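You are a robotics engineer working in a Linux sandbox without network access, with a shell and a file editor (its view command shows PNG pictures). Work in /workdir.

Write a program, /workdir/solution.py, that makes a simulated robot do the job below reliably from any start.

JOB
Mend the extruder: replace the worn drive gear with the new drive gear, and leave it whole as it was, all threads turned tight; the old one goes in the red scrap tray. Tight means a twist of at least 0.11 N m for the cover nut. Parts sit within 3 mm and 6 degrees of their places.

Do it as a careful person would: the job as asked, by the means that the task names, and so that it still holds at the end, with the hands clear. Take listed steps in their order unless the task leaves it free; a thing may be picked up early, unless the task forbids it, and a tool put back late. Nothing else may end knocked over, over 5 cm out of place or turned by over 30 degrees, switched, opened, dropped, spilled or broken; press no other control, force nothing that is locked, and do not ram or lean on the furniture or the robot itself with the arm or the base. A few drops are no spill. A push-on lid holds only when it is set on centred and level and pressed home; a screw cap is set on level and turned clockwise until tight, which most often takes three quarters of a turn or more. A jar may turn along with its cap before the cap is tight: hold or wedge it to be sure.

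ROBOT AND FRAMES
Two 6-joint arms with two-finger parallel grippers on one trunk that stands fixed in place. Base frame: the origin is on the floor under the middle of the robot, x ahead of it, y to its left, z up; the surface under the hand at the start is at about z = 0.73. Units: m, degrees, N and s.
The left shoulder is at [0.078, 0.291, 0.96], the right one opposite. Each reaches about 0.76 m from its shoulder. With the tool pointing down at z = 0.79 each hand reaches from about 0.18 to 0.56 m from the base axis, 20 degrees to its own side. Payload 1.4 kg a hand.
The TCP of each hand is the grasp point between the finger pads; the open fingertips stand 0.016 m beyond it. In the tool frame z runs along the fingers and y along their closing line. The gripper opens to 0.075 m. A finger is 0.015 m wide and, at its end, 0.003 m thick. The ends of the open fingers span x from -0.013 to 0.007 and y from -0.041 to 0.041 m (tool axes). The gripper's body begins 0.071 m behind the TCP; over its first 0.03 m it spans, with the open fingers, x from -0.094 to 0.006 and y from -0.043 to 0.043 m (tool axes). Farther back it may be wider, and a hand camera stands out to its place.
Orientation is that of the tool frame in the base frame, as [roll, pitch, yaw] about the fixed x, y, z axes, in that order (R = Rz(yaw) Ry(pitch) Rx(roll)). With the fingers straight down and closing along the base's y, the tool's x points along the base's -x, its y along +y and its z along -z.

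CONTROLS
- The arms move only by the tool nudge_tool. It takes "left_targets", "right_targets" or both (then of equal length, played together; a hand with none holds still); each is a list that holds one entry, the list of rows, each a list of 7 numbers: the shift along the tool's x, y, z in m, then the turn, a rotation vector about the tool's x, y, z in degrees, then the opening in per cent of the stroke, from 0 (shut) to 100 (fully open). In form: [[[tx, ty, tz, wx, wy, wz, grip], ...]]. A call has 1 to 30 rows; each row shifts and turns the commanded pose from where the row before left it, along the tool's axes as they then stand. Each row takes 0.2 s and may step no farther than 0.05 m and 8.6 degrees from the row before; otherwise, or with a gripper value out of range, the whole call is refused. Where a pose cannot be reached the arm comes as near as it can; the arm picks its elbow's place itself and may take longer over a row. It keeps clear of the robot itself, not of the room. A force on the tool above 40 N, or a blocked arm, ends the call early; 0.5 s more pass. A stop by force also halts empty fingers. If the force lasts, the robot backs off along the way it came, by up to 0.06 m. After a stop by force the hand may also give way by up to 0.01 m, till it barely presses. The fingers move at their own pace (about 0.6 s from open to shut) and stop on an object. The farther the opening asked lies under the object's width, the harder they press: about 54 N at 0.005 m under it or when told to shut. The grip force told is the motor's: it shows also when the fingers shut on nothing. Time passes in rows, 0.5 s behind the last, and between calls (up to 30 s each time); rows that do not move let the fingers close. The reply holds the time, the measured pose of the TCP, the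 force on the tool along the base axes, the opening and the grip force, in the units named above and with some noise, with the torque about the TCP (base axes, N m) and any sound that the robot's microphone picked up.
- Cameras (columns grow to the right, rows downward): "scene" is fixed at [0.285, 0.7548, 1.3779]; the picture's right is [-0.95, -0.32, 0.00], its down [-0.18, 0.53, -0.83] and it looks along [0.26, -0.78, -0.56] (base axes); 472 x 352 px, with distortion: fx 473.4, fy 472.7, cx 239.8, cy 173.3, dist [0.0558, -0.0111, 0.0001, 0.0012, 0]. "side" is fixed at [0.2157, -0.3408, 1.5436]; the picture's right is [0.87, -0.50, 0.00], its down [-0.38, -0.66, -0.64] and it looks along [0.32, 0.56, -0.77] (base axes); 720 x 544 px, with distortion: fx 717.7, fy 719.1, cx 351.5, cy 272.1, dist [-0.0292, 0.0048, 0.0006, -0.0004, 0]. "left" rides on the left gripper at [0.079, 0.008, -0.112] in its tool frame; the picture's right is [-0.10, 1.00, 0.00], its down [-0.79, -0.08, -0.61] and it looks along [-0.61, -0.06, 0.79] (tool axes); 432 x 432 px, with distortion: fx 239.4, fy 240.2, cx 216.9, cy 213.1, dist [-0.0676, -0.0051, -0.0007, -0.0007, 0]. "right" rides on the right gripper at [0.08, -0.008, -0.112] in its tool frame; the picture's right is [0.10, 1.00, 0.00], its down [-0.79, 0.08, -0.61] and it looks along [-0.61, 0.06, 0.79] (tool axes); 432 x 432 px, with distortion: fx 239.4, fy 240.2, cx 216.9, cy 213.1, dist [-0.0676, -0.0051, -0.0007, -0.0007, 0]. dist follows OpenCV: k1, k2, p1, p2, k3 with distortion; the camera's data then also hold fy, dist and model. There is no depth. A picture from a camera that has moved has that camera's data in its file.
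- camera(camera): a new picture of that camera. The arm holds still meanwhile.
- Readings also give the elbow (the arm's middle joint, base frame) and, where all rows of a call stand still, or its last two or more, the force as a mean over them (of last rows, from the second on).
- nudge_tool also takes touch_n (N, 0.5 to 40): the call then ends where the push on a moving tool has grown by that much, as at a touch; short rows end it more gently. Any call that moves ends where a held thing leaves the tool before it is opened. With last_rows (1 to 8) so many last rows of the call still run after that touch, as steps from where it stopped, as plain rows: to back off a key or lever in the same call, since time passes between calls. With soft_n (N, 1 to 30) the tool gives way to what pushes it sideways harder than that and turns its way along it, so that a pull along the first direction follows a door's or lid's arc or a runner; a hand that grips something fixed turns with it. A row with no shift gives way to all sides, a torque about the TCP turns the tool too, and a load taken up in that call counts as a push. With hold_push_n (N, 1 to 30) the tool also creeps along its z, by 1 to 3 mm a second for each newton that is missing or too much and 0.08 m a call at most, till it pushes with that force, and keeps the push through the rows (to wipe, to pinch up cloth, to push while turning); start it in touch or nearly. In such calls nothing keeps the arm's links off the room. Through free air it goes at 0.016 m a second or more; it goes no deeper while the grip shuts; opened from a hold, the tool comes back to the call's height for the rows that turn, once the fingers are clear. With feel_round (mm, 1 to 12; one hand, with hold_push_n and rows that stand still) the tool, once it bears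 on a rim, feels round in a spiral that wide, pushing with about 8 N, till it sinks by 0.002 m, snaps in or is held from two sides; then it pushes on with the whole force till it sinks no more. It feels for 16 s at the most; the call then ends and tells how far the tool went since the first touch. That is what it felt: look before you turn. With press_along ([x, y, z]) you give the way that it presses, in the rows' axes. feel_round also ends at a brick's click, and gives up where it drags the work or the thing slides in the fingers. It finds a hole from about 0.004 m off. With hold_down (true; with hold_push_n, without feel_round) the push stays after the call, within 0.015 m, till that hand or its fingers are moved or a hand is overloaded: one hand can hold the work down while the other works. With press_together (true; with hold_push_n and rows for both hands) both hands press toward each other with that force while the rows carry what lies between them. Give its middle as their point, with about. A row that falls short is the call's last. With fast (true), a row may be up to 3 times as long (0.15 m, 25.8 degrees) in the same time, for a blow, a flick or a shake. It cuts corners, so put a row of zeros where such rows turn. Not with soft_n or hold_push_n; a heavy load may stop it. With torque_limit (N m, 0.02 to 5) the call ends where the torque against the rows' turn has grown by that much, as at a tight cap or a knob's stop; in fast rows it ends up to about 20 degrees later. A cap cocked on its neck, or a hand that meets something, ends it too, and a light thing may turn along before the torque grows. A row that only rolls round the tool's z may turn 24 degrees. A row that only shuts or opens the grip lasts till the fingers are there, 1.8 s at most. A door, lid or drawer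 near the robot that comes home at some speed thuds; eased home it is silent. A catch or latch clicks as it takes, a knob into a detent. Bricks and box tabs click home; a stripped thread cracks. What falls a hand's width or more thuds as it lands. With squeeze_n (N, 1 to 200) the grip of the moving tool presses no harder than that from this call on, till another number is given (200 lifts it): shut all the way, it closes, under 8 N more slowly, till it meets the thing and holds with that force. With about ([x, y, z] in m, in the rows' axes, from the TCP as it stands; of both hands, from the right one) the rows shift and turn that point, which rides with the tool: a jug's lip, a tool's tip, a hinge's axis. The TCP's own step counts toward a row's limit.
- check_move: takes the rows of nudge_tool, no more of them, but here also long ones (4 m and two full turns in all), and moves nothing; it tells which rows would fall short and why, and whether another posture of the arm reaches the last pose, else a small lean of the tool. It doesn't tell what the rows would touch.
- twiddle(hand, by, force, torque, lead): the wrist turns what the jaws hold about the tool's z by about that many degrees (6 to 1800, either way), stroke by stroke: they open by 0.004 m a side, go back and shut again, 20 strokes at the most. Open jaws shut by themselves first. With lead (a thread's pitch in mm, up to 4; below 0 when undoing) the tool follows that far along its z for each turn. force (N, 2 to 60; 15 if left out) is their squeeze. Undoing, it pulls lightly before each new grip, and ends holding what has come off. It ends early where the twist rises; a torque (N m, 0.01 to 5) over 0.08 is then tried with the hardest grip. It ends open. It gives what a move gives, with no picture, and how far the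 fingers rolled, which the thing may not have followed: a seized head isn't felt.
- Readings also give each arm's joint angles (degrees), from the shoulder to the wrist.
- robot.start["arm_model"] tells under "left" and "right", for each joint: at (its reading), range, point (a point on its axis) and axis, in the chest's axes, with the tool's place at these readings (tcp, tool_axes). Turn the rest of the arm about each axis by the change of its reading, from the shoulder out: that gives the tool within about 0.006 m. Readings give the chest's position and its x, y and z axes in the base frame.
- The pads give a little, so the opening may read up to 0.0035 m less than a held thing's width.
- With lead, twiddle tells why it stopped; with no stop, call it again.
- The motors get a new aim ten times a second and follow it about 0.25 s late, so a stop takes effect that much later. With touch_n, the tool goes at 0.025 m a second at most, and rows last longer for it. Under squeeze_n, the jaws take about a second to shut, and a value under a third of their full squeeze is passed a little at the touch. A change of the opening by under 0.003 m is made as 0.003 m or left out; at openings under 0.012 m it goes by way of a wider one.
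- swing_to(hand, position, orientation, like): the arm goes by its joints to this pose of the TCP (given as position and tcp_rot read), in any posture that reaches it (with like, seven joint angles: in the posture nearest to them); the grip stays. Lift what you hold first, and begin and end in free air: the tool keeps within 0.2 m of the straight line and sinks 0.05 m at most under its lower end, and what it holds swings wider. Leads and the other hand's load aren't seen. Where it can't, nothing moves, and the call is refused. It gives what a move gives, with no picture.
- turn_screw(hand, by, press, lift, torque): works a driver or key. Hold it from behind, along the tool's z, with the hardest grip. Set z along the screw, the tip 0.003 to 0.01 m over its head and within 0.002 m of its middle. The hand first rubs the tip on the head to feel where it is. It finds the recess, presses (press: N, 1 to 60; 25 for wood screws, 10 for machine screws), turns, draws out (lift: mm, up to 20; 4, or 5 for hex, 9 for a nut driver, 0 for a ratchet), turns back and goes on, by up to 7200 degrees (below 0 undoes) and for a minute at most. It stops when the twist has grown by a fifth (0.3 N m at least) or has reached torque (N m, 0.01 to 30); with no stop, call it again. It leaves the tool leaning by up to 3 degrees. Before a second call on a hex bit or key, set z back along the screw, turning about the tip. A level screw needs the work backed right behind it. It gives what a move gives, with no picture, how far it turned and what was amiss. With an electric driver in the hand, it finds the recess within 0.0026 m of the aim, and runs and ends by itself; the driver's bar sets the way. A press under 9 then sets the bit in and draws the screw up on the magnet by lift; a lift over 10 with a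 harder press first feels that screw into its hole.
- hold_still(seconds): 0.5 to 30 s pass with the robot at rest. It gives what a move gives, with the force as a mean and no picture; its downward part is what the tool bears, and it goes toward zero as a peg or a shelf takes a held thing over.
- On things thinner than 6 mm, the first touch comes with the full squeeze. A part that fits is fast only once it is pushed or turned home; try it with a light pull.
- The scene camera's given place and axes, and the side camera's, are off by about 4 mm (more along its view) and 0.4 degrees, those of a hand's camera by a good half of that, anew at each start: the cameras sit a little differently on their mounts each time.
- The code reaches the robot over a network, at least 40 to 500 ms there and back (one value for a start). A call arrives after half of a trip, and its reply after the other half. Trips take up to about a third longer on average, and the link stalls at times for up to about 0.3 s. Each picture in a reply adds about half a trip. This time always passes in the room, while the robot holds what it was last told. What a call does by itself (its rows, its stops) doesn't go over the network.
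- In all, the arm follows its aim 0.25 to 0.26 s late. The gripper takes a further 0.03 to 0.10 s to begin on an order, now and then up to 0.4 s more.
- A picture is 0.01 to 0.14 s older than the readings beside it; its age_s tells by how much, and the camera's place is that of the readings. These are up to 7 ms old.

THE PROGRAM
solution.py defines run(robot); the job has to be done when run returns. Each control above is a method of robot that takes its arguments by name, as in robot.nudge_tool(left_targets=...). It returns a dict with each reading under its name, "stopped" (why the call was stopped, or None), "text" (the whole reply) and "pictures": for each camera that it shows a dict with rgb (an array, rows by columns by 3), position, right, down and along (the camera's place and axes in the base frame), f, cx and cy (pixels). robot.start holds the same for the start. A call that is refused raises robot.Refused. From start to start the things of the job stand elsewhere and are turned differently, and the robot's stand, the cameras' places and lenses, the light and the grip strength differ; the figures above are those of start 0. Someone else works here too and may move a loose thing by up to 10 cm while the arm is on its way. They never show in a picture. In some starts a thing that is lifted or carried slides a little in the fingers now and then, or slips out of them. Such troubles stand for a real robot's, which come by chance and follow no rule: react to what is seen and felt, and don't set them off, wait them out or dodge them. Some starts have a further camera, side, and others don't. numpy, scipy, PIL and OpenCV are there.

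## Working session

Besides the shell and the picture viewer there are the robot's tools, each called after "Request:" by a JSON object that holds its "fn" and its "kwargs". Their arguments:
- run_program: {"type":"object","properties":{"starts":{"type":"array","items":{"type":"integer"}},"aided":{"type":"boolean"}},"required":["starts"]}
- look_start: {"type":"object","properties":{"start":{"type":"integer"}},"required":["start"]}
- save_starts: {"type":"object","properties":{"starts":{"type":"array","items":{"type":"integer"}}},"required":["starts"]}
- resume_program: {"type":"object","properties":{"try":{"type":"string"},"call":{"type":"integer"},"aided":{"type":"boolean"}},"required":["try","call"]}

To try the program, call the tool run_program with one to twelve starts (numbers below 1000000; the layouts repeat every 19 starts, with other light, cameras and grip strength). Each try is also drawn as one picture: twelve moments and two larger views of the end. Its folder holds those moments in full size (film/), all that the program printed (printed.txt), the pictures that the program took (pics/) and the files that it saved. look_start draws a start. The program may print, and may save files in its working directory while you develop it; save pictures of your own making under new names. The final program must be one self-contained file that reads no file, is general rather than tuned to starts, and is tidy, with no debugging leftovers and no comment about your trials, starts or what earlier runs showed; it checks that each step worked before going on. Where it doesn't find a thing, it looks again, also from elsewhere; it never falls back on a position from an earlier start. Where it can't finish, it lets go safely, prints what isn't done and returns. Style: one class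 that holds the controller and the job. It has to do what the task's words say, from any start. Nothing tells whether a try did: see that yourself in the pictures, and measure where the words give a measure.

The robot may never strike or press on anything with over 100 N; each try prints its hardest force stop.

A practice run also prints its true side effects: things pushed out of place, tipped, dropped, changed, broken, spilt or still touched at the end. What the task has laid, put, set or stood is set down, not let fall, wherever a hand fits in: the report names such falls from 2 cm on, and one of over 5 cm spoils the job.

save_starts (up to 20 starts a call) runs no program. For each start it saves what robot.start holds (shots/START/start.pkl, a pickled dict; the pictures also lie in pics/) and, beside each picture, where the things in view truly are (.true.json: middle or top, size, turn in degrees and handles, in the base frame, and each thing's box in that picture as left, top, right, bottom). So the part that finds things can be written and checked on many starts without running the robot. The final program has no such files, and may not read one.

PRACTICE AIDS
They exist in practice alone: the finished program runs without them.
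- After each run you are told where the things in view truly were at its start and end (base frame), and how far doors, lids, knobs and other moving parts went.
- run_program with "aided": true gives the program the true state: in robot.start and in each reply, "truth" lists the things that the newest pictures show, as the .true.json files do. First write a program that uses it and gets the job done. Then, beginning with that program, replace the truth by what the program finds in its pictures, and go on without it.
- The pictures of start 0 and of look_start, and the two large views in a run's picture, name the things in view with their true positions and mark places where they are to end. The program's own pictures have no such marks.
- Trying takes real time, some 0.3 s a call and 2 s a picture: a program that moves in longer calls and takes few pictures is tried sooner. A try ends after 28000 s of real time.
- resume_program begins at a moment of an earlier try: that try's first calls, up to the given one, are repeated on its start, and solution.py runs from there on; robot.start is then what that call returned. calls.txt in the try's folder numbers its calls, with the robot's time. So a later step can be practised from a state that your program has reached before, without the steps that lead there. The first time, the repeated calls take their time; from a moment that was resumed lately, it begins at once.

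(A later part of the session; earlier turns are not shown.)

```bash
cd /workdir && sed -n 800,1160p mender.py
```

```text
                reach = int(18 * picture['f'] / seen[2])
                matches += [self.match(picture, part, shift(*point) @ stance, reach, 1) for stance in self.stances(part, 60)]
        for pose, quality in sorted(matches, key=lambda match: -match[1]):
            middle = carry(pose, part.shapes[0][1])
            if quality > 0.45 and all(np.hypot(*(middle - other)[:2]) > 16 for other in others + places):
                places.append(self.under(middle))
        return places

    def match(self, picture, part, guess, reach, lift):
        """Fits a thing that lies free, up to reach pixels from a guess; lift is how well its height is known."""
        eye, middle = picture['eye'], part.shapes[0][1]
        near = [(inv(eye) @ pose, shapes) for pose, shapes in self.standing(part) if np.hypot(*(pose - guess)[:2, 3]) < 160]
        things = picture['hand'] + picture['load'] + near
        pose = self.slide_to_match(picture, inv(eye) @ guess, part.shapes, things, reach)
        place = self.on_plane(picture, self.project(picture, carry(pose, middle)), carry(guess, middle)[2])[0]
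        guess = frame(place=place - carry(guess, middle)) @ guess
        axes, tilt = np.abs(guess[:3, :3].T), 4 if part is self.cover else 0.3
        freedom = np.r_[axes @ (10, 10, lift), (axes @ (tilt, tilt, 20))[:2], 20]
        pose, quality = self.fit_part(picture, inv(eye) @ guess, part, things, freedom)
        points, ways = self.visible_edges(pose, part.shapes, [], 2)
        shown = self.edges_in_picture(picture, pose, points, ways)[2] & ~self.hidden(things, carry(pose, points))
        quality *= min(1, shown.mean() / 0.6) * self.colour_match(picture, part, pose, things) * self.borne(part, eye @ pose)
        pose = eye @ pose
        return (pose if part.shapes[0][0] == 'box' else pose @ spin(-yaw_of(inv(guess) @ pose))), quality

    def borne(self, part, pose):
        """Whether the ground, the extruder or the part's pin could bear it at that pose."""
        middle = carry(pose, part.shapes[0][1])
        from_pin = np.hypot(*carry(inv(self.extruder @ part.seat), middle)[:2])
        height = middle[2] - self.under(middle)[2]
        return -20 < height < 30 or (height > 0 and from_pin < part.shapes[0][2][1] + 2) or part is self.cover

    def pixels_of(self, picture, points):
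        """Rows and columns of those points, in the camera's frame, that lie in the picture."""
        pixels = self.project(picture, points).round().astype(int)
        return tuple(pixels[((pixels >= 0) & (pixels < picture['rgb'].shape[1::-1])).all(1)].T[::-1])

    def colour_match(self, picture, part, pose, things):
        """How well a part shows its colour, from 0 to 1. Steel mirrors what is round it, so there it counts little."""
        middle, half = part.shapes[0][1:]
        points = carry(pose, middle + half * list(product(np.linspace(-0.6, 0.6, 4), repeat=3)))
        pixels = self.pixels_of(picture, points[~self.hidden(things, points)])
        own, brass = (self.colour_mask(picture, colour)[pixels].sum() / max(len(pixels[0]), 12) for colour in (part.colour, 'brass'))
        if part is self.worn and brass > 0.08:
            return 0
        return 0.8 + 0.2 * min(1, 4 * own) if 'steel' in part.colour else min(1, 4 * own)

    @staticmethod
    def turned_over(part, pose):
        return pose @ up(2 * part.shapes[0][1][2]) @ spin(180, 1)

    def upside_down(self, picture, part):
        """Whether a nut or the wheel is seen to lie the other way round than its pose says. Only its underside has a bore."""
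        eye = carry(inv(part.pose), picture['eye'][:3, 3]) - part.shapes[0][1]
        if part not in self.knobs or abs(eye[2]) < 0.3 * np.linalg.norm(eye):
            return False
        pose = inv(picture['eye']) @ (self.turned_over(part, part.pose) if eye[2] > 0 else part.pose)
        circle = np.array([spin(angle)[0, :3] for angle in range(0, 360, 15)])
        bore, ring = (picture['rgb'][self.pixels_of(picture, carry(pose, np.kron(radii, circle)))][:, 2]
                      for radii in ([[0.8], [1.6], [2.4]], [[5.5]]))
        return len(bore) == 3 * len(ring) > 0 and (eye[2] > 0) == (np.percentile(bore, 10) < 0.62 * np.median(ring))

    def measure_loose(self, picture, part, guesses, reach, lift, least=0.42):
        """Updates the pose of a part that lies free, from the best of the guesses. False where none fits."""
        pose, part.quality = max((self.match(picture, part, guess, reach, lift) for guess in guesses), key=lambda match: match[1])
        taken = any(np.linalg.norm((pose - other)[:3, 3]) < 9 for other, shapes in self.standing(part) if len(shapes) == 1)
        mirage = 'steel' in part.colour and sum(np.linalg.norm(pose[:2, 3] - place) < 8 for place in part.misses) > 1
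        found = part.quality > least and not taken and not mirage
        if found:
            part.pose = pose
        return found

    def inspect(self, part, point, least=0.55):
        """Looks closely for a part near a point, and at how it lies. False where it isn't there."""
        views = (self.plan_grasp(point + (0, 0, part.hold + height), part.width + 18, part, room=8) for height in (28, 60, 100))
        view = next((view for view in views if view is not None), None)
        if view is None:
            return False
        self.travel(view, part.width + 18, False)
        picture = self.snap()
        stances = [spin(yaw_of(part.pose) + yaw) for yaw in range(-90, 90, 10)] if part is self.cover else self.stances(part, 15)
        stances += [self.turned_over(part, stance) for stance in stances if part in self.nuts]
        guesses = [shift(*point) @ stance for stance in stances]
        seat = self.extruder @ part.seat
        if self.over_extruder(point, 10):
            guesses += [seat @ up(rise) for rise in np.linspace(0, part.entry, 4)]
            guesses += [seat @ up(part.entry) @ spin(tilt, axis) for tilt in (-12, 12) for axis in (0, 1)]
        if part is self.cover and self.over_extruder(point, 45):  # it may lean on the extruder
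            foot = shift(*point[:2], self.floor_at(point)) @ spin(self.heading(self.extruder[:2, 3] - point[:2]) - 90)
            guesses += [foot @ up(45 * np.sin(np.radians(tilt))) @ spin(yaw) @ spin(tilt, 0)
                        for yaw in range(-75, 76, 15) for tilt in (35, 50, 65)]
        if not self.measure_loose(picture, part, guesses, 50 if part is self.cover else 26, 3, least):
            return False
        if self.upside_down(picture, part):
            part.pose = self.turned_over(part, part.pose)
        off = inv(seat) @ part.pose
        highest = part.entry + 2 if part in self.knobs else 4
        on_pin = np.hypot(*off[:2, 3]) < 3.5 and -4 < off[2, 3] < highest and tilt_of(off) < 8
        part.place, part.grounded = 'seat' if on_pin else 'loose', False
        if part is self.wheel:
            part.rise = np.clip(off[2, 3], 0, part.entry)
        elif part in self.nuts and not on_pin:
            part.rise = THREAD_LENGTH
        return True

    def find(self, part):
        """Looks for a lost part where it was last, and then all round. A place that several views name needs less proof."""
        last = None if part.pose is None else self.under(carry(part.pose, part.shapes[0][1]))
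        if last is not None and self.inspect(part, last):
            return
        if part is self.worn and self.sees_scrap(self.find_tray()):
            part.place = 'tray'
            return
        tried = [] if last is None else [last]
        for picture in self.overviews(*((self.extruder[:3, 3] - (80, 0, 0), 220) if last is None else (last, 130))):
            points = (self.spot_steel if 'steel' in part.colour else self.spot_coloured)(picture, part)
            visits = [(point, sum(np.linalg.norm(point - old) < 12 for old in tried)) for point in points]
            for point, count in [visit for visit in visits if visit[1] < 3][:3]:
                tried.append(point)
                if self.inspect(part, point, 0.55 - 0.07 * count):
                    return
        raise RuntimeError(f'the {part.name} is not to be found')

    # ------------------------------------------------------------------ planning

    def clearance(self, pose, width, but=None):
        """How near the hand and its line of sight come to the things on the table, 15 mm at most.

        Loose things give way; a hand that goes down beside the extruder keeps further off it.
        """
        faces = [corners[[k, k + 2, k + 4, k + 6]] for corners in self.finger_corners(width) for k in (0, 1)]
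        fingers = np.vstack([np.linspace(np.linspace(a, b, 5), np.linspace(c, d, 5), 7).reshape(-1, 3) for a, b, c, d in faces])
        cube = np.array([(x, y, z) for x in np.linspace(-1, 1, 5) for y in np.linspace(-1, 1, 5) for z in (-1, 0, 0.76)])
        housings = carry(pose, np.vstack([middle + cube * half for _, middle, half in (PALM, CAMERA)]))
        points = np.vstack([carry(pose, fingers), carry(pose, np.linspace(self.mount[:3, 3], np.zeros(3), 12)), housings])
        least = min(15, housings[:, 2].min() - self.floor_at(pose[:3, 3]))
        for place, shapes in self.standing(but):
            local = carry(inv(place), points)
            room = min((np.abs(local - middle) - half).max(1).min() for _, middle, half in shapes)
            beside = self.over_extruder(place[:3, 3]) and not self.over_extruder(pose[:3, 3])
            least = min(least, room, 2 * room - 7 if beside else room)
        return least

    def plan_grasp(self, point, width, but=None, yaws=None, leans=None, room=1):
        """The tool's pose at a grasp point: in reach, clear of the rest, and leaning as little as may be. Or None."""
        natural = self.heading(point[:2] - self.arm.points[0, :2])
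        yaws = natural + np.arange(-90, 91, 15) if yaws is None else yaws
        leans, options = leans or range(self.lean, 48, 6), []
        for lean in leans:
            for yaw in yaws:
                pose = shift(*point) @ hand(yaw, lean)
                clear = self.clearance(pose, width, but)
                if clear > room:
                    options.append((abs(lean - leans[0]) + abs((yaw - natural + 180) % 360 - 180) / 15 - 1.5 * clear, pose))
        options.sort(key=lambda option: option[0])
        return next((pose for spare in (30, 16) for _, pose in options
                     if self.reaches(pose, spare) and self.reaches(up(60) @ pose, 10)), None)

    def stroke_range(self, nut):
        """The span of the hand's yaw at a nut: wide, but with the elbow well bent, where the arm is most exact."""
        point = up(nut.hold + 20) @ frame(place=(self.extruder @ nut.seat)[:3, 3])
        low = high = 5 * round(self.heading(point[:2, 3] - self.arm.points[0, :2]) / 5)
        while high - low < 165:
            spare = 26 if high - low < 80 else 37
            wider = tuple(yaw + k * self.reaches(point @ hand(yaw + k, self.lean), spare) for yaw, k in ((low, -5), (high, 5)))
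            if wider == (low, high):
                break
            low, high = wider
        if high - low < 50:
            raise RuntimeError(f'the {nut.name} is out of reach')
        return int(low), int(high)

    def seat_yaw(self, part):
        """The hand's yaw for work at a part's seat, in the extruder's frame."""
        if part in self.nuts:
            return np.mean(self.stroke_range(part)) - yaw_of(self.extruder)
        for yaw in part.yaws:
            if all(self.reaches(self.extruder @ part.seat @ up(part.hold + z) @ hand(yaw, self.lean), 14) for z in (0, 50)):
                return yaw
        raise RuntimeError(f'the seat of the {part.name} is out of reach')

    def choose_spot(self, picture, part, holds):
        """Picks a clear, even spot to set a part down on. The steel nuts show best on a coloured ground.

        Returns a yaw of the hand at which there is room for all the holds: pairs of a further yaw and a lean.
        """
        image = cv2.medianBlur(picture['rgb'], 7).astype(np.float32)
        disc = np.array([(x, y, 0) for x in np.arange(-1, 1.01, 0.125) for y in np.arange(-1, 1.01, 0.125) if x * x + y * y <= 1])
        radius = {other.name: np.hypot(*other.shapes[0][2][:2]) + (6 if other is self.cover else 14) for other in self.parts}
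        taken = [(self.extruder[:3, 3], 62), (self.tray.pose[:3, 3], 64)]
        for other in self.parts:
            if other is not part and (other.pose is not None or other.spot is not None):
                taken.append((other.spot if other.pose is None else other.pose[:3, 3], radius[other.name]))
        radius, options = radius[part.name], []
        for x in range(-220, 41, 15):
            for y in range(-120, 261, 15):
                point = self.under(self.extruder[:3, 3] + (x, y, 0))
                room = min(np.hypot(*(point - other)[:2]) - size - radius for other, size in taken)
                edges = np.array([(1, 0, 0), (-1, 0, 0), (0, 1, 0), (0, -1, 0)]) * (radius + 10)
                if room < 0 or any(self.floor_at(point + edge) != point[2] for edge in edges):
                    continue
                pixels = self.project(picture, carry(inv(picture['eye']), point + disc * radius)).astype(np.float32)
                seen = self.shows(picture, point + disc * radius)
                if seen.mean() > 0.9:
                    colours = cv2.remap(image, pixels[None, :, 0], pixels[None, :, 1], cv2.INTER_LINEAR)[0][seen]
                    usual = np.median(colours, 0)
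                    uneven = np.abs(colours - usual).max() / usual.max()
                    grey = max(0, 0.3 - np.ptp(usual) / usual.max()) * (part in self.nuts)
                    options.append((np.hypot(x, y) + 600 * max(0, uneven - 0.25) + 500 * grey - min(room, 15), point))
        for _, point in sorted(options, key=lambda option: option[0]):
            for yaw in self.heading(point[:2] - self.arm.points[0, :2]) + np.array(sorted(range(-90, 91, 15), key=abs)):
                if all(self.plan_grasp(point + (0, 0, part.hold), part.width + 16, part, [yaw + further], [lean], 8) is not None
                       for further, lean in holds):
                    part.spot = point
                    return yaw
        raise RuntimeError(f'no free place for the {part.name}')

    def view_of_table(self):
        return next(self.overviews(self.extruder[:3, 3] + (-110, 70, 0), 130))

    # ------------------------------------------------------------------ handling loose parts

    def close_on(self, part, pose):
        """Shuts the fingers on a part that stands at pose."""
        opening = self.opening
        self.send([part.width - 7])
        if not self.grips(part):
            self.send([opening])
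            part.misses += [] if part.place == 'seat' else [pose[:2, 3]]
            self.lose(part, pose)
        part.held = inv(self.tool()) @ pose
        part.held[1, 3] = 0

    def let_go(self, place, opening=14):
        """Opens the fingers where they are, and rises clear."""
        part, self.holding, pose = self.holding, None, self.tool()
        part.place, part.pose, part.grounded = place, level(pose @ part.held), True
        self.send([self.order(pose), part.width + opening] + [self.order(up(z) @ pose) for z in (4, 9, 15, 22, 30)])

    def set_down(self, pose):
        """Lowers the held part from over the tool's pose till the ground bears it, and the tool follows no more."""
        self.glide(up(-1) @ pose, 3)
        for depth in (5, 9, 13, 17, 21):
            before = self.tool()[2, 3]
            self.glide(up(-depth) @ pose, 4)
            if before - self.tool()[2, 3] < 2 and self.tool()[2, 3] - pose[2, 3] + depth > 2.5:
                return
        raise LookupError(f'no ground under the {self.holding.name}')

    @staticmethod
    def lowest(part, pose):
        """The height of a round part's lowest point."""
        _, middle, half = part.shapes[0]
        return carry(pose, middle)[2] - half[0] * np.hypot(*pose[:2, 2]) - half[2] * abs(pose[2, 2])

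    def touching(self, pose, height):
        """The tool's pose, raised or lowered till the round part that it holds rests at a height."""
        return up(height - self.lowest(self.holding, pose @ self.holding.held)) @ pose

    def park(self, part):
        """Sets the held part down on its spot, upright if the wrist can lean so far."""
        lean = np.clip(lean_of(inv(part.held)), -20, 45)
        lean = self.lean if abs(lean - self.lean) < 8 else lean
        if part.spot is None or self.plan_grasp(part.spot + (0, 0, part.hold), part.width + 16, leans=[lean]) is None:
            self.choose_spot(self.view_of_table(), part, [(0, lean)])
        grasp = self.plan_grasp(part.spot + (0, 0, part.hold), part.width + 16, leans=[lean])
        for travelled in (False, True):
            upright = shift(*part.spot) @ spin(yaw_of(grasp) - yaw_of(inv(part.held))) @ inv(part.held)
            pose = upright if tilt_of(grasp @ part.held) < 35 else self.touching(grasp, part.spot[2])
            if not travelled:
                self.travel(up(12) @ pose)
                self.snap()
        self.set_down(pose)
        self.let_go('loose')

    def pick_up(self, part, point, yaws, leans=None):
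        """Grasps a loose part at a point, following it in the pictures. The first yaw keeps the cover the right way round."""
        choices = [yaws[:1], yaws] if part is self.cover else [yaws]
        plans = (self.plan_grasp(point, part.width + extra, part, choice, leans, room)
                 for extra, room in ((18, 1), (8, 1), (8, -6)) for choice in choices)
        grasp = next((plan for plan in plans if plan is not None), None)
        if grasp is None:
            raise RuntimeError(f'the {part.name} is out of reach')
        if part is self.cover and tilt_of(part.pose) < 25:
            grasp = part.pose @ inv(level(part.pose)) @ grasp
        opening = part.width + (18 if self.clearance(grasp, part.width + 18, part) > 1 else 8)
        approach, lift = inv(part.pose) @ grasp, 0.1 if part.grounded else 3
        self.travel(up(28) @ grasp, opening)
        for attempt in range(5):
            picture = self.snap()
            seen = self.measure_loose(picture, part, [part.pose], 8 if attempt else 24, lift)
            if seen and self.upside_down(picture, part):
                part.pose = self.turned_over(part, part.pose)
                raise LookupError(f'the {part.name} lies the other way round')
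            if not (seen or attempt or part.doubted):
                part.doubted = True  # once it is found anew, the fingers decide
                self.lose(part, part.pose)
            error = gap(self.tool(), part.pose @ approach)
            if np.hypot(*error[:2]) < 1.8 and abs(error[2]) < 1.5:
                break
            self.settle(part.pose @ approach)
        part.doubted = False
        self.close_on(part, part.pose)
        if self.measure_loose(self.snap(), part, [part.pose], 6, lift, 0.5):
            part.held = inv(self.tool()) @ part.pose
        part.place, part.trust, self.holding = 'hand', 1, part
        if self.over_extruder(part.pose[:3, 3], part.shapes[0][2][1] + 4) and not self.over_extruder(part.pose[:3, 3]):
            away = part.pose[:2, 3] - self.extruder[:2, 3]  # out from under the extruder's plate
            self.glide(shift(*(20 * away / np.linalg.norm(away)), 20) @ self.tool(), 3)

    def fallen_grasp(self, part, sides):
        """The grasp point of a fallen part, and the yaws that look along its axis from these sides; 0 is its top's."""
        point = np.r_[carry(part.pose, part.shapes[0][1])[:2], self.lowest(part, part.pose) + 18]
        return point, None if tilt_of(part.pose) > 135 else self.heading(-part.pose[:2, 2]) + np.array(sides)

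    def tip_over(self, part):
        """Gives a fallen part a quarter turn: picks it up leaning far back, and sets it down leaning forward.

        Where there is no room for that, it is only moved to where there is.
        """
        back, forward = 45, -38
        ways = [([0] if part in self.knobs else [0, 180], back, forward)] + [([side], lean, lean) for lean in (20, 35, 5) for side in (0, 180)]
        for sides, first, last in ways:
            point, yaws = self.fallen_grasp(part, sides)
            if self.plan_grasp(point, part.width + 8, part, yaws, [first], -2) is not None:
                break
        yaw = self.choose_spot(self.view_of_table(), part, [(0, last), (sides[0], back)])
        self.pick_up(part, point, yaws, [first])
        pose = self.touching(shift(*part.spot) @ hand(yaw, last), part.spot[2])
        self.travel(up(12) @ pose)
        self.set_down(pose)
        self.let_go('lost')
        self.find(part)

    def pick_up_cover(self, part):
        """Where the cover leans, or only an end of it can be got at, it is set down in the open again: False."""
        flat = tilt_of(part.pose) < 25
        yaws = yaw_of(part.pose) + self.seat_yaw(part) + np.array([0, 180]) if flat else [self.heading(-part.pose[:2, 2])]
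        leans = None if flat else (45, 38, 30)
        points = [carry(part.pose, (0, along, 0)) + (0, 0, part.hold) for along in (0, -18, 18, -34, 34)]
        rooms = (1, -6) if not part.misses else (7, 1, -6)
        point = next((point for room in rooms for point in points
                      if self.plan_grasp(point, part.width + 8, part, yaws, leans, room) is not None), points[0])
        self.pick_up(part, point, yaws, leans)
        if flat and point is points[0]:
            return True
        self.park(part)
        return False

    def fetch(self, part):
        """Picks a loose part up, the right way up. The worn gear may stay as it lies."""
        for _ in range(6):
            if part is self.cover:
                if self.pick_up_cover(part):
                    return
            elif tilt_of(part.pose) < 35:
                return self.pick_up(part, part.pose[:3, 3] + (0, 0, part.hold), None)
            elif part is self.worn:
                return self.pick_up(part, *self.fallen_grasp(part, range(0, 360, 90)))
            else:
                self.tip_over(part)
```

```bash
cd /workdir && sed -n 1160,1510p mender.py
```

```text
                self.tip_over(part)
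        raise RuntimeError(f'the {part.name} cannot be picked up the right way')

    # ------------------------------------------------------------------ handling at the extruder

    def on_pin(self, part):
        return self.extruder @ part.seat @ up(part.rise)

    def at_seat(self, part, rise, yaw):
        """The tool's pose that holds the part so high over its seat; a round part is turned to give the hand that yaw."""
        tool = inv(part.held)
        extra = yaw - yaw_of(tool)
        return self.extruder @ part.seat @ up(rise) @ spin(180 * round(extra / 180) if part is self.cover else extra) @ tool

    def reach_seat(self, part):
        """Brings the open fingers round a part that sits on the extruder."""
        grasp = self.on_pin(part) @ up(part.hold) @ hand(self.seat_yaw(part), self.lean)
        self.travel(up(24) @ grasp, part.width + 13)
        self.look()
        self.align(lambda: grasp, 1.5)

    def take_hold(self, part):
        """Shuts the fingers on a part that sits on the extruder, and learns how it lies in them."""
        self.close_on(part, self.on_pin(part))
        rest, picture = self.rest, self.sight(0.3)[0]
        known = inv(self.tool()) @ self.on_pin(part)
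        self.rest, part.held, part.trust = rest, known, 0
        part.place, self.holding = 'hand', part
        self.follow_load(picture, part)
        if not part.sized:
            ray = carry(inv(self.mount) @ known, part.shapes[0][1])
            seen = carry(inv(self.mount) @ part.held, part.shapes[0][1])
            self.rescale(part, 0.7 * (np.linalg.norm(ray) - np.linalg.norm(seen)))
            part.sized = True

    def from_seat(self, part):
        return (inv(self.extruder @ part.seat) @ self.tool() @ part.held)[:3, 3]

    def rise_of(self, part):
        """Looks where the held part is, from its seat. The extruder may give way to it, so that corrects no aim."""
        rest = self.rest
        self.sight(1)
        place, self.rest = self.from_seat(part), rest
        return place

    def pull(self, part, height):
        """Draws the held part up lightly. Where it holds fast, and the extruder comes along, it goes back: False."""
        def seen_and_felt():
            return (self.rise_of(part)[2] + self.from_seat(part)[2]) / 2

        start, before = self.tool(), seen_and_felt()
        self.glide(up(height) @ start)
        if seen_and_felt() - before > 0.42 * height:
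            return True
        self.glide(start)
        return False

    def stroke(self, nut, start, end, squeeze=5.5, **options):
        """Goes back to one yaw with open fingers and turns a nut to the other. Ends with the fingers shut on it."""
        axis = frame(place=self.on_pin(nut)[:3, 3]) @ up(nut.hold - 1)

        def arc(a, b):
            return [self.order(axis @ hand(yaw, self.lean)) for yaw in np.linspace(a, b, int(np.ceil(abs(b - a) / 22)) + 1)[1:]]

        self.holding, nut.place = None, 'seat'
        back = [nut.width + 10] + arc(yaw_of(self.tool()), start) + [self.order(axis @ hand(start, self.lean))] * 2
        if options:  # a limit counts from the load at the start of its call
            self.send(back)
            back = []
        done = self.send(back + [nut.width - squeeze] + arc(start, end), **options)
        if not self.grips(nut):
            self.lose(nut, self.on_pin(nut))
        turned = (end if done else yaw_of(self.tool())) - start
        nut.rise = np.clip(nut.rise + turned / THREAD_TURN * THREAD_LENGTH, 0, THREAD_LENGTH)
        return done

    def unscrew(self, nut):
        """Turns a nut till it lifts off. A free nut that is let go may catch again, so one stroke spans the thread's end."""
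        low, high = self.stroke_range(nut)
        last = min(high - low, 130)
        for _ in range(2 * THREAD_TURN // (high - low)):
            before_last = (1 - nut.rise / THREAD_LENGTH) * THREAD_TURN - 0.6 * last
            if before_last < 12:
                break
            self.stroke(nut, low, min(high, low + before_last), 5.5 if nut.rise else 12)
        start = (low + high - last) / 2
        for attempt in range(THREAD_TURN // last):
            if self.stroke(nut, start, start + last, 12, **({'torque_limit': 0.2} if attempt else {})):
                self.take_hold(nut)
                if self.pull(nut, 9):
                    return
            elif attempt:  # it has caught again, and only comes free after a turn inward
                self.stroke(nut, start + 50, start)
        raise RuntimeError(f'the {nut.name} does not come off')

    def lift_off(self, part):
        """Takes a part off its pin and holds it clear of the extruder."""
        self.reach_seat(part)
        self.take_hold(part)
        if part in self.nuts:
            return self.unscrew(part)
        if part is self.wheel and not any(self.pull(part, height) for height in (16, 20, 24)):
            raise RuntimeError('the feed wheel does not come off')
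        self.glide(self.at_seat(part, part.entry + 7, self.seat_yaw(part)), 2.5)

    def offer(self, part, yaw, attempt):
        """Lowers the held part on its pin; from the second attempt on it also feels round for it."""
        depth = THREAD_LENGTH if part in self.nuts else part.entry - 6

        def hover():
            return self.at_seat(part, part.entry + 6, yaw)

        if attempt == 0 or np.linalg.norm(gap(hover(), self.tool()) * [1, 1, 1, 0, 0, 50]) > 15:
            self.travel(up(16) @ hover())
            self.look()
        self.align(hover, 1.2)
        if attempt:
            touch = self.at_seat(part, part.entry - 2, yaw)
            self.glide(touch, 2)
            angles = np.arange(30) * 0.8 + attempt
            radii = np.sin(np.linspace(0, np.pi, 30)) * min(2 + 0.75 * attempt, 5.5)
            self.send([self.order(shift(r * np.cos(a), r * np.sin(a), 0) @ touch, 0.6, 0.7 * (-1) ** k)
                       for k, (a, r) in enumerate(zip(angles, radii))])
        self.glide(self.at_seat(part, depth, yaw), 1.5, 1.0)

    def learn_from_miss(self, part, place):
        """The held part has stood on top of its pin: that tells its height, and so its distance from the camera."""
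        ray = carry(self.tool() @ part.held, part.shapes[0][1]) - (self.tool() @ self.mount)[:3, 3]
        self.rescale(part, 0.6 * np.clip(part.entry - place[2], -2, 2) * np.linalg.norm(ray) / ray[2])

    def slide_home(self, part, yaw):
        """Takes a gear or the cover down its pin. False where it doesn't get to its seat."""
        self.glide(self.at_seat(part, 0, yaw), 2, 1.5)
        if min(self.rise_of(part)[2], self.from_seat(part)[2]) > 3:  # the cover hides much, so the arm's word counts too
            self.glide(self.at_seat(part, part.entry + 6, yaw), 3)
            return False
        return True

    def press_home(self, part):
        """Pushes the wheel straight down its shaft. False where it isn't fast afterwards."""
        for pushes in (np.r_[np.linspace(2, 28, 14), 28, 28], np.linspace(28, 0, 6)):
            pose = self.tool()
            self.send([self.order(pose, push) for push in pushes])
        self.glide(self.tool())
        return self.rise_of(part)[2] < 2.5 and not self.pull(part, 5)

    def catch_thread(self, nut):
        """Turns the held nut a little way on. False where a light pull then takes it off."""
        low, start = self.stroke_range(nut)[0], self.tool()
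        axis, angle = frame(place=(start @ nut.held)[:3, 3]), min(yaw_of(start) - low, 70)
        self.send([self.order(axis @ spin(-yaw) @ inv(axis) @ start, 1.5, 0.3 * (-1) ** k) for k, yaw in enumerate(np.linspace(0, angle, 11))])
        if self.pull(nut, 7):
            return False
        nut.rise = THREAD_LENGTH * (1 - angle / THREAD_TURN)
        return True

    def tighten(self, nut, low):
        """Turns on in small steps with the hardest grip. True once the twist reads tight twice running."""
        axis = frame(place=(self.extruder @ nut.seat)[:3, 3])
        self.send([0])
        pose, readings = self.tool(), []
        for yaw in np.arange(6, yaw_of(pose) - low, 6):
            self.send([self.order(axis @ spin(-yaw) @ inv(axis) @ pose)] * 3)
            readings.append(self.last['left_moment'][2])
            if len(readings) > 1 and min(readings[-2:]) > TIGHT - 0.04 and readings[-1] > TIGHT:
                return True
        return False

    def screw_down(self, nut):
        """Turns a nut that has caught its thread till it is tight. One that binds early sits askew, and comes off again."""
        self.reach_seat(nut)
        low, high = self.stroke_range(nut)
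        for _ in range(int(1.6 * THREAD_TURN / (high - low)) + 3):
            if nut.rise > 0.3 * THREAD_LENGTH:
                self.stroke(nut, high, low)
                if self.last['left_moment'][2] > 0.22:
                    self.unscrew(nut)
                    raise LookupError(f'the {nut.name} sat askew')
            elif not self.stroke(nut, high, low, 12, torque_limit=0.18) and self.tighten(nut, low):
                nut.held, self.holding = inv(self.tool()) @ self.on_pin(nut), nut
                return self.let_go('seat', 10)
        nut.rise = THREAD_LENGTH
        self.send([nut.width + 10])
        self.lose(nut, self.on_pin(nut))

    # ------------------------------------------------------------------ the job

    def calibrate(self, guess):
        """Learns the extruder's pose and the arm's offsets from several views. False where the guess was wrong."""
        self.extruder, views = guess, []
        natural = self.heading(guess[:2, 3] - self.arm.points[0, :2])

        def misses(x):
            extruder = frame(place=x[6:9]) @ guess @ spin(np.degrees(x[9]))
            errors = [gap(self.fk(joints + x[:6]) @ shift(*x[10:]), extruder @ tool) / np.repeat([0.7, 0.014], 3) for joints, tool in views]
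            return np.r_[np.ravel(errors), x / np.r_[[0.04] * 6, 20, 20, 4, 0.1, 3, 3, 3]]

        for back, height, yaw, lean in ((30, 110, 0, 10), (0, 65, 0, 20), (15, 60, 75, 20), (15, 60, -75, 20), (60, 60, -20, 26)):
            self.travel(frame(place=self.extruder[:3, 3]) @ spin(natural) @ shift(-back, 0, height) @ hand(yaw, lean), 75)
            picture = self.snap()
            if not views:
                self.extruder = guess = (self.spot_extruder(picture) or [guess])[0]
            pose, quality = self.measure_extruder(picture, 24, (15, 15, 15, 3, 3, 5))
            if quality > 0.5:
                views.append((picture['joints'], inv(pose) @ inv(self.mount)))
                x = least_squares(misses, np.zeros(13), x_scale=[0.01] * 6 + [1, 1, 1, 0.01, 1, 1, 1]).x
                self.offsets, self.fingers = x[:6], shift(*x[10:])
                self.extruder = frame(place=x[6:9]) @ guess @ spin(np.degrees(x[9]))
            elif not views and not back:
                return False
        return len(views) > 2

    def survey(self, _):
        """Finds the extruder and the tray, and picks spots for the parts."""
        self.park_right_arm()
        first = [self.snap_fixed(name, self.robot.start['pictures'][name]) for name in self.fixed_cameras]
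        pictures = chain(first, self.overviews(self.read()[:3, 3] + (180, 0, 0), 200))
        if not any(self.calibrate(guess) for picture in pictures for guess in self.spot_extruder(picture)[:1]):
            raise RuntimeError('the extruder is not to be found')
        while self.lean < 32 and not any(self.reaches(self.extruder @ up(68) @ hand(yaw, self.lean), 38) for yaw in self.cover.yaws):
            self.lean += 2  # leaning back brings the wrist nearer
        self.find_tray(first)
        view = self.view_of_table()
        self.gear.pose = next((shift(*point) for picture in (view, *first) for point in self.spot_coloured(picture, self.gear)
                               if not self.over_extruder(point, 15)), None)
        for part in (self.cover, *self.nuts, self.wheel):
            self.choose_spot(view, part, [(0, self.lean)])

    def take(self, part):
        """Gets a part into the fingers, wherever it is."""
        if part.place == 'seat':
            self.lift_off(part)
        elif part.place != 'hand':
            self.fetch(part)

    def take_off(self, part):
        if part.place != 'loose' or self.over_extruder(part.pose[:3, 3], 10 + part.width / 2):
            self.take(part)
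            self.park(part)

    def learn_filament_path(self):
        """Sees on which side of the shaft the filament runs, now that the cover is off."""
        self.travel(self.extruder @ up(50) @ hand(self.seat_yaw(self.worn) / 2, self.lean), 75, False)
        picture, fits = self.snap(), []
        for half_turn in (np.eye(4), spin(180)):
            self.path_shapes = [(kind, carry(half_turn, middle), half) for kind, middle, half in FILAMENT_PATH]
            fits.append((self.measure_extruder(picture, 14, (3, 3, 3, 1, 1, 2))[1], self.path_shapes))
        self.path_shapes = max(fits, key=lambda fit: fit[0])[1]

    def plan_drop(self, part):
        """The tool's pose for setting the held part down in the tray, on the tray's near side."""
        slack = np.maximum(self.tray.half - 33, 0)
        near = np.clip(carry(inv(self.tray.pose), self.arm.points[0])[:2], -slack, slack)
        point = carry(self.tray.pose, (*near, 4 + part.hold))
        pose = self.plan_grasp(point, part.width + 8, leans=range(self.lean, 48, 5), room=0)
        if pose is None:
            raise RuntimeError('the tray is out of reach')
        return self.touching(pose, point[2] - part.hold)

    def scrap(self, part):
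        if not self.path_shapes:
            self.learn_filament_path()
        if part.place == 'tray' or part.place == 'loose' and self.over_tray(part.pose[:3, 3]):
            part.place = 'tray'
            return
        self.take(part)
        for _ in range(3):
            self.find_tray()
            pose = self.plan_drop(part)
            self.travel(up(30) @ pose)
            tray = self.spot_tray(self.snap())
            if tray and np.linalg.norm(gap(tray.pose, self.tray.pose)[:3]) < 20:
                break
        self.settle(up(10) @ pose)
        self.set_down(pose)
        self.let_go('tray', 8)
        if not self.sees_scrap(self.find_tray()):
            self.lose(part, part.pose)

    def drive_home(self, part, yaw):
        """Makes the held part fast, once it is lowered on its pin. False where it is not on."""
        place = self.rise_of(part)
        if part in self.nuts:
            if self.catch_thread(part):
                return True
        elif place[2] < part.entry - 2.5:
            return self.press_home(part) if part is self.wheel else self.slide_home(part, yaw)
        self.learn_from_miss(part, place)
        return False

    def set_on(self, part):
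        """Sets a part on its pin. After many misses it is set down, to be grasped afresh."""
        yaw, on_pin = self.seat_yaw(part) + 25 * (part in self.nuts), part.place == 'seat'
        if on_pin:
            self.reach_seat(part)
            self.take_hold(part)
        elif part.place != 'hand':
            self.fetch(part)
        for attempt in range(7):
            if attempt or not on_pin:
                self.offer(part, yaw, attempt)
            if self.drive_home(part, yaw):
                return self.let_go('seat', 10)
        self.park(part)
        self.lose(part, part.pose)

    def put_on(self, part):
        if part.place != 'seat' or part is self.wheel or part.rise == THREAD_LENGTH:
            self.set_on(part)
        if part in self.nuts:
            self.screw_down(part)
        part.rise = 0

    def do(self, step, part):
        """Does a step, and takes it up again from where things lie when its part gets away."""
        for _ in range(10):
            try:
                if part and part.place == 'lost':
                    self.find(part)
                return getattr(self, step)(part)
            except LookupError as trouble:
                print(f'Trying again: {trouble}.')
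        raise RuntimeError('too many attempts')

    def withdraw(self):
        """Sets down or lets go what is held, and takes the hand clear."""
        if self.holding and self.over_extruder(self.tool()[:3, 3]) and self.rise_of(self.holding)[2] < self.holding.entry - 2:
            self.let_go('seat', 10)
        elif self.holding:
            self.park(self.holding)
        self.send([self.opening + 10])
        self.travel(frame(self.tool()[:3, :3], (*self.tool()[:2, 3], TABLE_IN_BASE + 200)), None, False)

    def run(self):
        troubles = RuntimeError, LookupError, self.robot.Refused
        try:
            while self.steps:
                self.do(*self.steps[0])
                self.steps.pop(0)
            print('The extruder is mended.')
        except troubles as trouble:
            left = (step.replace('_', ' ') + (f' the {part.name}' if part else '') for step, part in self.steps)
            print(f'Stopped: {trouble}. Not done:', ', '.join(left))
        try:
            self.withdraw()
        except troubles as trouble:
            print(f'The hand is not clear: {trouble}.')


def run(robot):
    ExtruderRepair(robot).run()
```

```bash
cd /workdir && cat ed.py build.py harness.py m3.py y9.py tr.sh F.sed; awk 'length>140 {print FILENAME": "FNR": "length}' mender.py; for s in 51 53 56 63 64 65 66; do echo $s: $(ls runs/040_start$s | grep ck_ | tr '\n' ' '); done
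```

```text
class Ed:
    def __init__(s,f='/workdir/mender.py'): s.f=f;s.s=open(f).read()
    def rep(s,a,b,n=1):
        assert s.s.count(a)==n,(a,s.s.count(a));s.s=s.s.replace(a,b)
    def between(s,a,b,new):
        assert s.s.count(a)==1,(a,s.s.count(a));i=s.s.index(a);k=s.s.index(b,i+1);s.s=s.s[:i]+new+s.s[k:]
    def save(s): compile(s.s,s.f,'exec');open(s.f,'w').write(s.s)
"build.py [resume checkpoint] [main file]: solution.py = mender + harness"
import sys
m=open('/workdir/mender.py').read();h=open('/workdir/harness.py').read()
m=m[:m.index('\ndef run(robot):')]
h=h.replace('import mender\n','').replace('from mender import *\n','')
ck=repr(sys.argv[1]) if len(sys.argv)>1 and sys.argv[1]!='-' else 'None'
main=open(sys.argv[2]).read() if len(sys.argv)>2 else 'main=None\n'
open('/workdir/solution.py','w').write(m+'\n'+h+'\n'+main+f'\ndef run(robot):\n    go(robot,{ck},main)\n')
"development harness: tracing, logging, checkpoints"
import pickle,os,sys,time,traceback
import numpy as np
import mender
from mender import *
np.set_printoptions(precision=1,suppress=True,linewidth=220)
class Tap:
    def __init__(s,robot): s.r=robot;s.n=0;s.start=robot.start;s.Refused=robot.Refused;s.f=open('log.pkl','wb');s.truth={};s.pending=None
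    def flush(s):
        if s.pending:
            n,k,kw,r=s.pending
            r=dict(r);r['pictures']={c:{a:b for a,b in p.items() if a not in ('edges',*COLOURS)} for c,p in r.get('pictures',{}).items()}
            pickle.dump((n,k,kw,r),s.f);s.f.flush();s.pending=None
    def __getattr__(s,k):
        f=getattr(s.r,k)
        def g(**kw):
            s.flush();r=f(**kw);s.n+=1;s.pending=(s.n,k,kw,r)
            if k=='camera': s.truth=r.get('truth') or []
            odd=[l for l in r['text'].split('\n') if l and not l.startswith(('left_','right_','chest','clock','left joints','right joints','truth'))]
            if k!='camera' and (odd or r['stopped']): print('      !',s.n,r['stopped'],' | '.join(odd)[:300])
            return r
        return g
def short(j,x):
    if isinstance(x,SimpleNamespace): return getattr(x,'name','tray')
    if isinstance(x,dict): return 'pic'
    if isinstance(x,np.ndarray) and x.shape==(4,4):
        T=x if j.extruder is None or x[2,3]<400 else inv(j.extruder)@x
        return '<%.1f %.1f %.1f y%.0f t%.0f>'%(*T[:3,3],yaw_of(T),min(tilt_of(T),180-tilt_of(T)))
    if isinstance(x,(tuple,list)): return '('+','.join(short(j,y) for y in x[:6])+')'
    if isinstance(x,(float,np.floating)): return '%.2f'%x
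    if callable(x): return 'fn'
    return str(x)
DEPTH=[0]
def state(j):
    r=j.last;s=short(j,j.tool())+' w%.1f g%.0f'%(r['left_width']*1e3,r['left_gripper_force'])+' F'+str(np.array(r['left_ft_force']))+' Mz%.2f'%r['left_moment'][2]
    if j.holding:
        p=j.holding;s+=' part'+short(j,j.tool()@p.held)+' held'+str(p.held[:3,3])+' q%.2f'%p.quality
    return s
NAMES={'feed wheel':'feed wheel','cover':'extruder cover','worn gear':'worn drive gear','new gear':'new drive gear'}
def true_of(j,part):
    T=j.robot.truth;body=[t for t in T if t['name']=='extruder body']
    c=[t for t in T if t['name']==NAMES.get(part.name,'cover nut') and 'centre' in t]
    if not c: return ''
    me=(j.tool()@part.held if part.place=='hand' else part.pose if part.pose is not None else np.eye(4))[:3,3]
    t=min(c,key=lambda t:np.linalg.norm(np.array(t['centre'])*1e3-me))
    return ' TRUE %s y%.0f t%.0f'%(np.array(t['centre'])*1e3,t['yaw'],t['tilt'])+(' body %s t%.0f'%(np.array(body[0]['centre'])*1e3,body[0]['tilt']) if body else '')
def trace(cls,name,enter=False,extra=None):
    f=getattr(cls,name)
    def g(j,*a,**k):
        head=lambda:'%4d %4.0f '%(j.robot.n,j.last['clock'])+' '*DEPTH[0]+name+'('+','.join(short(j,x) for x in a if not isinstance(x,list))+')'
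        if enter: print(head())
        DEPTH[0]+=1
        try: r=f(j,*a,**k)
        finally: DEPTH[0]-=1
        if not enter or r is not None and not callable(r): print(head(),'->',short(j,r) if r is not None else '',extra(j,a,r) if extra else '')
        return r
    setattr(cls,name,g)
def mark(j,name):
    st={k:v for k,v in j.__dict__.items() if k!='robot'};st['_n']=j.robot.n;pickle.dump(st,open(f'ck_{j.robot.n}.pkl','wb'));print('MARK',name,'call',j.robot.n)
def checkpoint(cls,name):
    f=getattr(cls,name)
    def g(j,part,*a):
        mark(j,name+' '+short(j,part));return f(j,part,*a)
    setattr(cls,name,g)
def note(j,a,r):
    p=a[0];p.setdefault('fits',[]).append(('extruder',r,j.path_shapes,[(q.name,q.place) for q in j.parts]));return ''
def note_load(j,a,r):
    a[0].setdefault('fits',[]).append(('load',inv(j.mount)@a[1].held,a[1].shapes,a[1].quality));return 'held'+str(a[1].held[:3,3])+' raw'+str((j.mount@[f for f in a[0]['fits'] if f[0]=='raw'][-1][1])[:3,3])+' q%.2f'%a[1].quality
def note_loose(j,a,r):
    if a[1].pose is None: return 'q%.2f'%a[1].quality
    a[0].setdefault('fits',[]).append(('loose',inv(a[0]['eye'])@a[1].pose,a[1].shapes,a[1].quality));return str(carry(a[1].pose,a[1].shapes[0][1]))+short(j,a[1].pose)+' q%.2f'%a[1].quality+true_of(j,a[1])
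def note_fit(f):
    def g(j,picture,*a,**k):
        r=f(j,picture,*a,**k);picture.setdefault('fits',[]).append(('raw',r[0],a[1].shapes,r[1]));return r
    return g
def instrument(X):
    X.fit_part=note_fit(X.fit_part)
    S=lambda j,a,r:state(j)
    for n in('survey','set_on','take_off','scrap','put_on','calibrate','park','fetch','pick_up','pick_up_cover','tip_over','unscrew','lift_off','offer','drive_home','catch_thread','screw_down','tighten','pull','set_down','let_go','reach_seat','find','inspect','press_home','slide_home','withdraw','find_extruder'):
        if hasattr(X,n): trace(X,n,True)
    for n in('travel','settle','glide','stroke','close_on'): trace(X,n,extra=S)
    trace(X,'sight',extra=lambda j,a,r:state(j)+' rest'+str(j.rest*[1,1,1,57.3,57.3,57.3])+(true_of(j,j.holding) if j.holding else ''))
    trace(X,'measure_extruder',extra=note);trace(X,'follow_load',extra=note_load);trace(X,'measure_loose',extra=note_loose)
    trace(X,'spot_tray',extra=lambda j,a,r:(str(r.pose[:3,3])+str(r.half*2)) if r else '')
    trace(X,'rescale',extra=lambda j,a,r:'size %.2f'%a[0].shapes[0][2][0])
    for n in('upside_down','spot_extruder','spot_coloured','spot_steel','sees_scrap'): trace(X,n)
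    trace(X,'choose_spot',extra=lambda j,a,r:str(a[1].spot)+' E'+str(j.extruder[:3,3])+' lean%d'%j.lean+' off'+str(np.degrees(j.offsets))+str(j.fingers[:3,3]))
    f=X.do
    def do(j,step,part):
        mark(j,step+' '+short(j,part));return f(j,step,part)
    X.do=do
def upgrade(j):
    for p in j.parts:
        if not hasattr(p,'misses'): p.misses=[]
    if not hasattr(j,'lean'): j.lean=20;j.knobs=[*j.nuts,j.wheel]
    for p in j.nuts:
        if len(p.shapes)==1: p.shapes=NUT
    if len(j.cover.shapes)==1: j.cover.shapes=j.cover.shapes+COVER[1:]
    if len(j.worn.shapes)==3: j.worn.shapes=j.worn.shapes+WORN_BAND
def go(robot,resume=None,main=None):
    out=sys.stdout;sys.stdout=open('trace.txt','w',buffering=1)
    X=ExtruderRepair;instrument(X);t=Tap(robot)
    if resume is None: j=X(t);print('mount',gap(j.mount,j.given_mount)*[1,1,1,57.3,57.3,57.3])
    else:
        j=X.__new__(X);st=pickle.load(open('/workdir/runs/'+resume,'rb'));j.__dict__.update(st);j.robot=t;t.n=st['_n'];upgrade(j)
    try: (main or X.run)(j)
    except Exception: traceback.print_exc(file=sys.stdout)
    t.flush();print('cpu',time.process_time(),'clock',j.last['clock']);sys.stdout=out
    print(''.join(l for l in open('trace.txt') if l.startswith(('Trying','Stopped','The ','Traceback','cpu'))))
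def main(j):
    X=type(j);rng=np.random.default_rng(int(j.robot.start['pictures']['left']['rgb'].sum()))
    todo=set(rng.choice(np.arange(1,11),3,replace=False));print('The drops are planned at',sorted(todo));real=X.travel
    def travel(self,pose,opening=None,exactly=True):
        k=11-len(self.steps)
        if self.holding and k in todo and np.hypot(*gap(pose,self.tool())[:2])>30:
            todo.discard(k);part=self.holding;commands=self.route(pose,opening);n=rng.integers(4,max(5,len(commands)-4))
            print('The drop of',part.name,'at call',self.robot.n,'row',n,'of',len(commands))
            self.send(commands[:n]+[part.width+12,part.width-7])
        return real(self,pose,opening,exactly)
    X.travel=travel
    X.run(j)
"offline: leaning cover"
from lg import *
import re,time
from multiprocessing import Pool
def one(a):
    run,n,pt=a;j=ck(run,n);p={p['n']:p for p in pics(run)}[n];c=j.cover;c.place='lost';j.holding=None
    for q in j.parts: q.misses=[]
    if c.pose is None: c.pose=j.extruder
    j.travel=lambda *a:None;j.snap=lambda:p;t0=time.time()
    r=j.inspect(c,pt);t=[t for t in p['truth'] if t['name']=='extruder cover'][0]
    s=f"{run}:{n} {r} q{c.quality:.2f} {carry(c.pose,(0,0,4))} y{yaw_of(c.pose):.0f} t{tilt_of(c.pose):.0f} true {np.array(t['centre'])*1e3} y{t['yaw']:.0f} t{t['tilt']:.0f} {time.time()-t0:.0f}s"
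    if r:
        out=[];j.pick_up=lambda part,point,yaws,leans=None:out.append((carry(inv(c.pose),point-(0,0,c.hold)),[j.plan_grasp(point,c.width+8,c,yaws,leans,room) for room in(1,-6)]));j.park=lambda part:None
        j.pick_up_cover(c);g=next((g for g in out[0][1] if g is not None),None)
        s+=f' along {out[0][0][1]:.0f}'+(' NO GRASP' if g is None else f' yaw {yaw_of(g):.0f} lean {lean_of(g):.0f} clear {j.clearance(g,52,c):.1f}')
    return s
A=[]
for run,lo in(('040_start56',113),('040_start65',184),('040_start63',219),('040_start53',160),('040_start64',155)):
    pt=None;k=0
    for l in open(f'runs/{run}/trace.txt'):
        m=re.search(r'inspect\(cover,\[([^\]]*)\]',l)
        if m: pt=np.array(m[1].split(),float)
        if re.search(r'measure_loose\(pic,cover,26',l) and int(l.split()[0])>lo and k<(6 if run[-2:] in('56','65') else 2): A.append((run,int(l.split()[0]),pt));k+=1
with Pool(2) as P: print('\n'.join(P.map(one,A,1)))
#!/bin/bash
# tr.sh run from to
awk -v a=${2:-0} -v b=${3:-99999} '{n=($1=="!")?$2:($1=="MARK")?$NF:$1; if(n+0>=a&&n+0<=b)print}' /workdir/runs/$1/trace.txt | grep -v 'measure_extruder(pic,12.*,0\.[5-9].) *$' | awk '{if($3~/^travel/&&p~/settle/){print}else{if(p!="")print p; if($3~/^settle/){p=$0;next}else print}; p=""}' | cut -c1-${W:-215} | sed 's/  */ /g'
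s/rest\[[^]]*\]//; s/F\[[^]]*\]//; s/ Mz[-0-9.]*//; s/body \[.*//
mender.py: 1121: 143
mender.py: 1310: 143
51: ck_0.pkl ck_112.pkl ck_134.pkl ck_15.pkl ck_161.pkl ck_176.pkl ck_28.pkl ck_59.pkl ck_98.pkl
53: ck_0.pkl ck_110.pkl ck_130.pkl ck_15.pkl ck_160.pkl ck_31.pkl ck_59.pkl ck_98.pkl
56: ck_0.pkl ck_106.pkl ck_15.pkl ck_30.pkl ck_71.pkl
63: ck_0.pkl ck_113.pkl ck_126.pkl ck_146.pkl ck_15.pkl ck_211.pkl ck_39.pkl ck_70.pkl
64: ck_0.pkl ck_109.pkl ck_131.pkl ck_148.pkl ck_17.pkl ck_33.pkl ck_64.pkl ck_97.pkl
65: ck_0.pkl ck_104.pkl ck_116.pkl ck_136.pkl ck_15.pkl ck_178.pkl ck_31.pkl ck_63.pkl
66: ck_0.pkl ck_110.pkl ck_15.pkl ck_31.pkl ck_59.pkl ck_97.pkl
```

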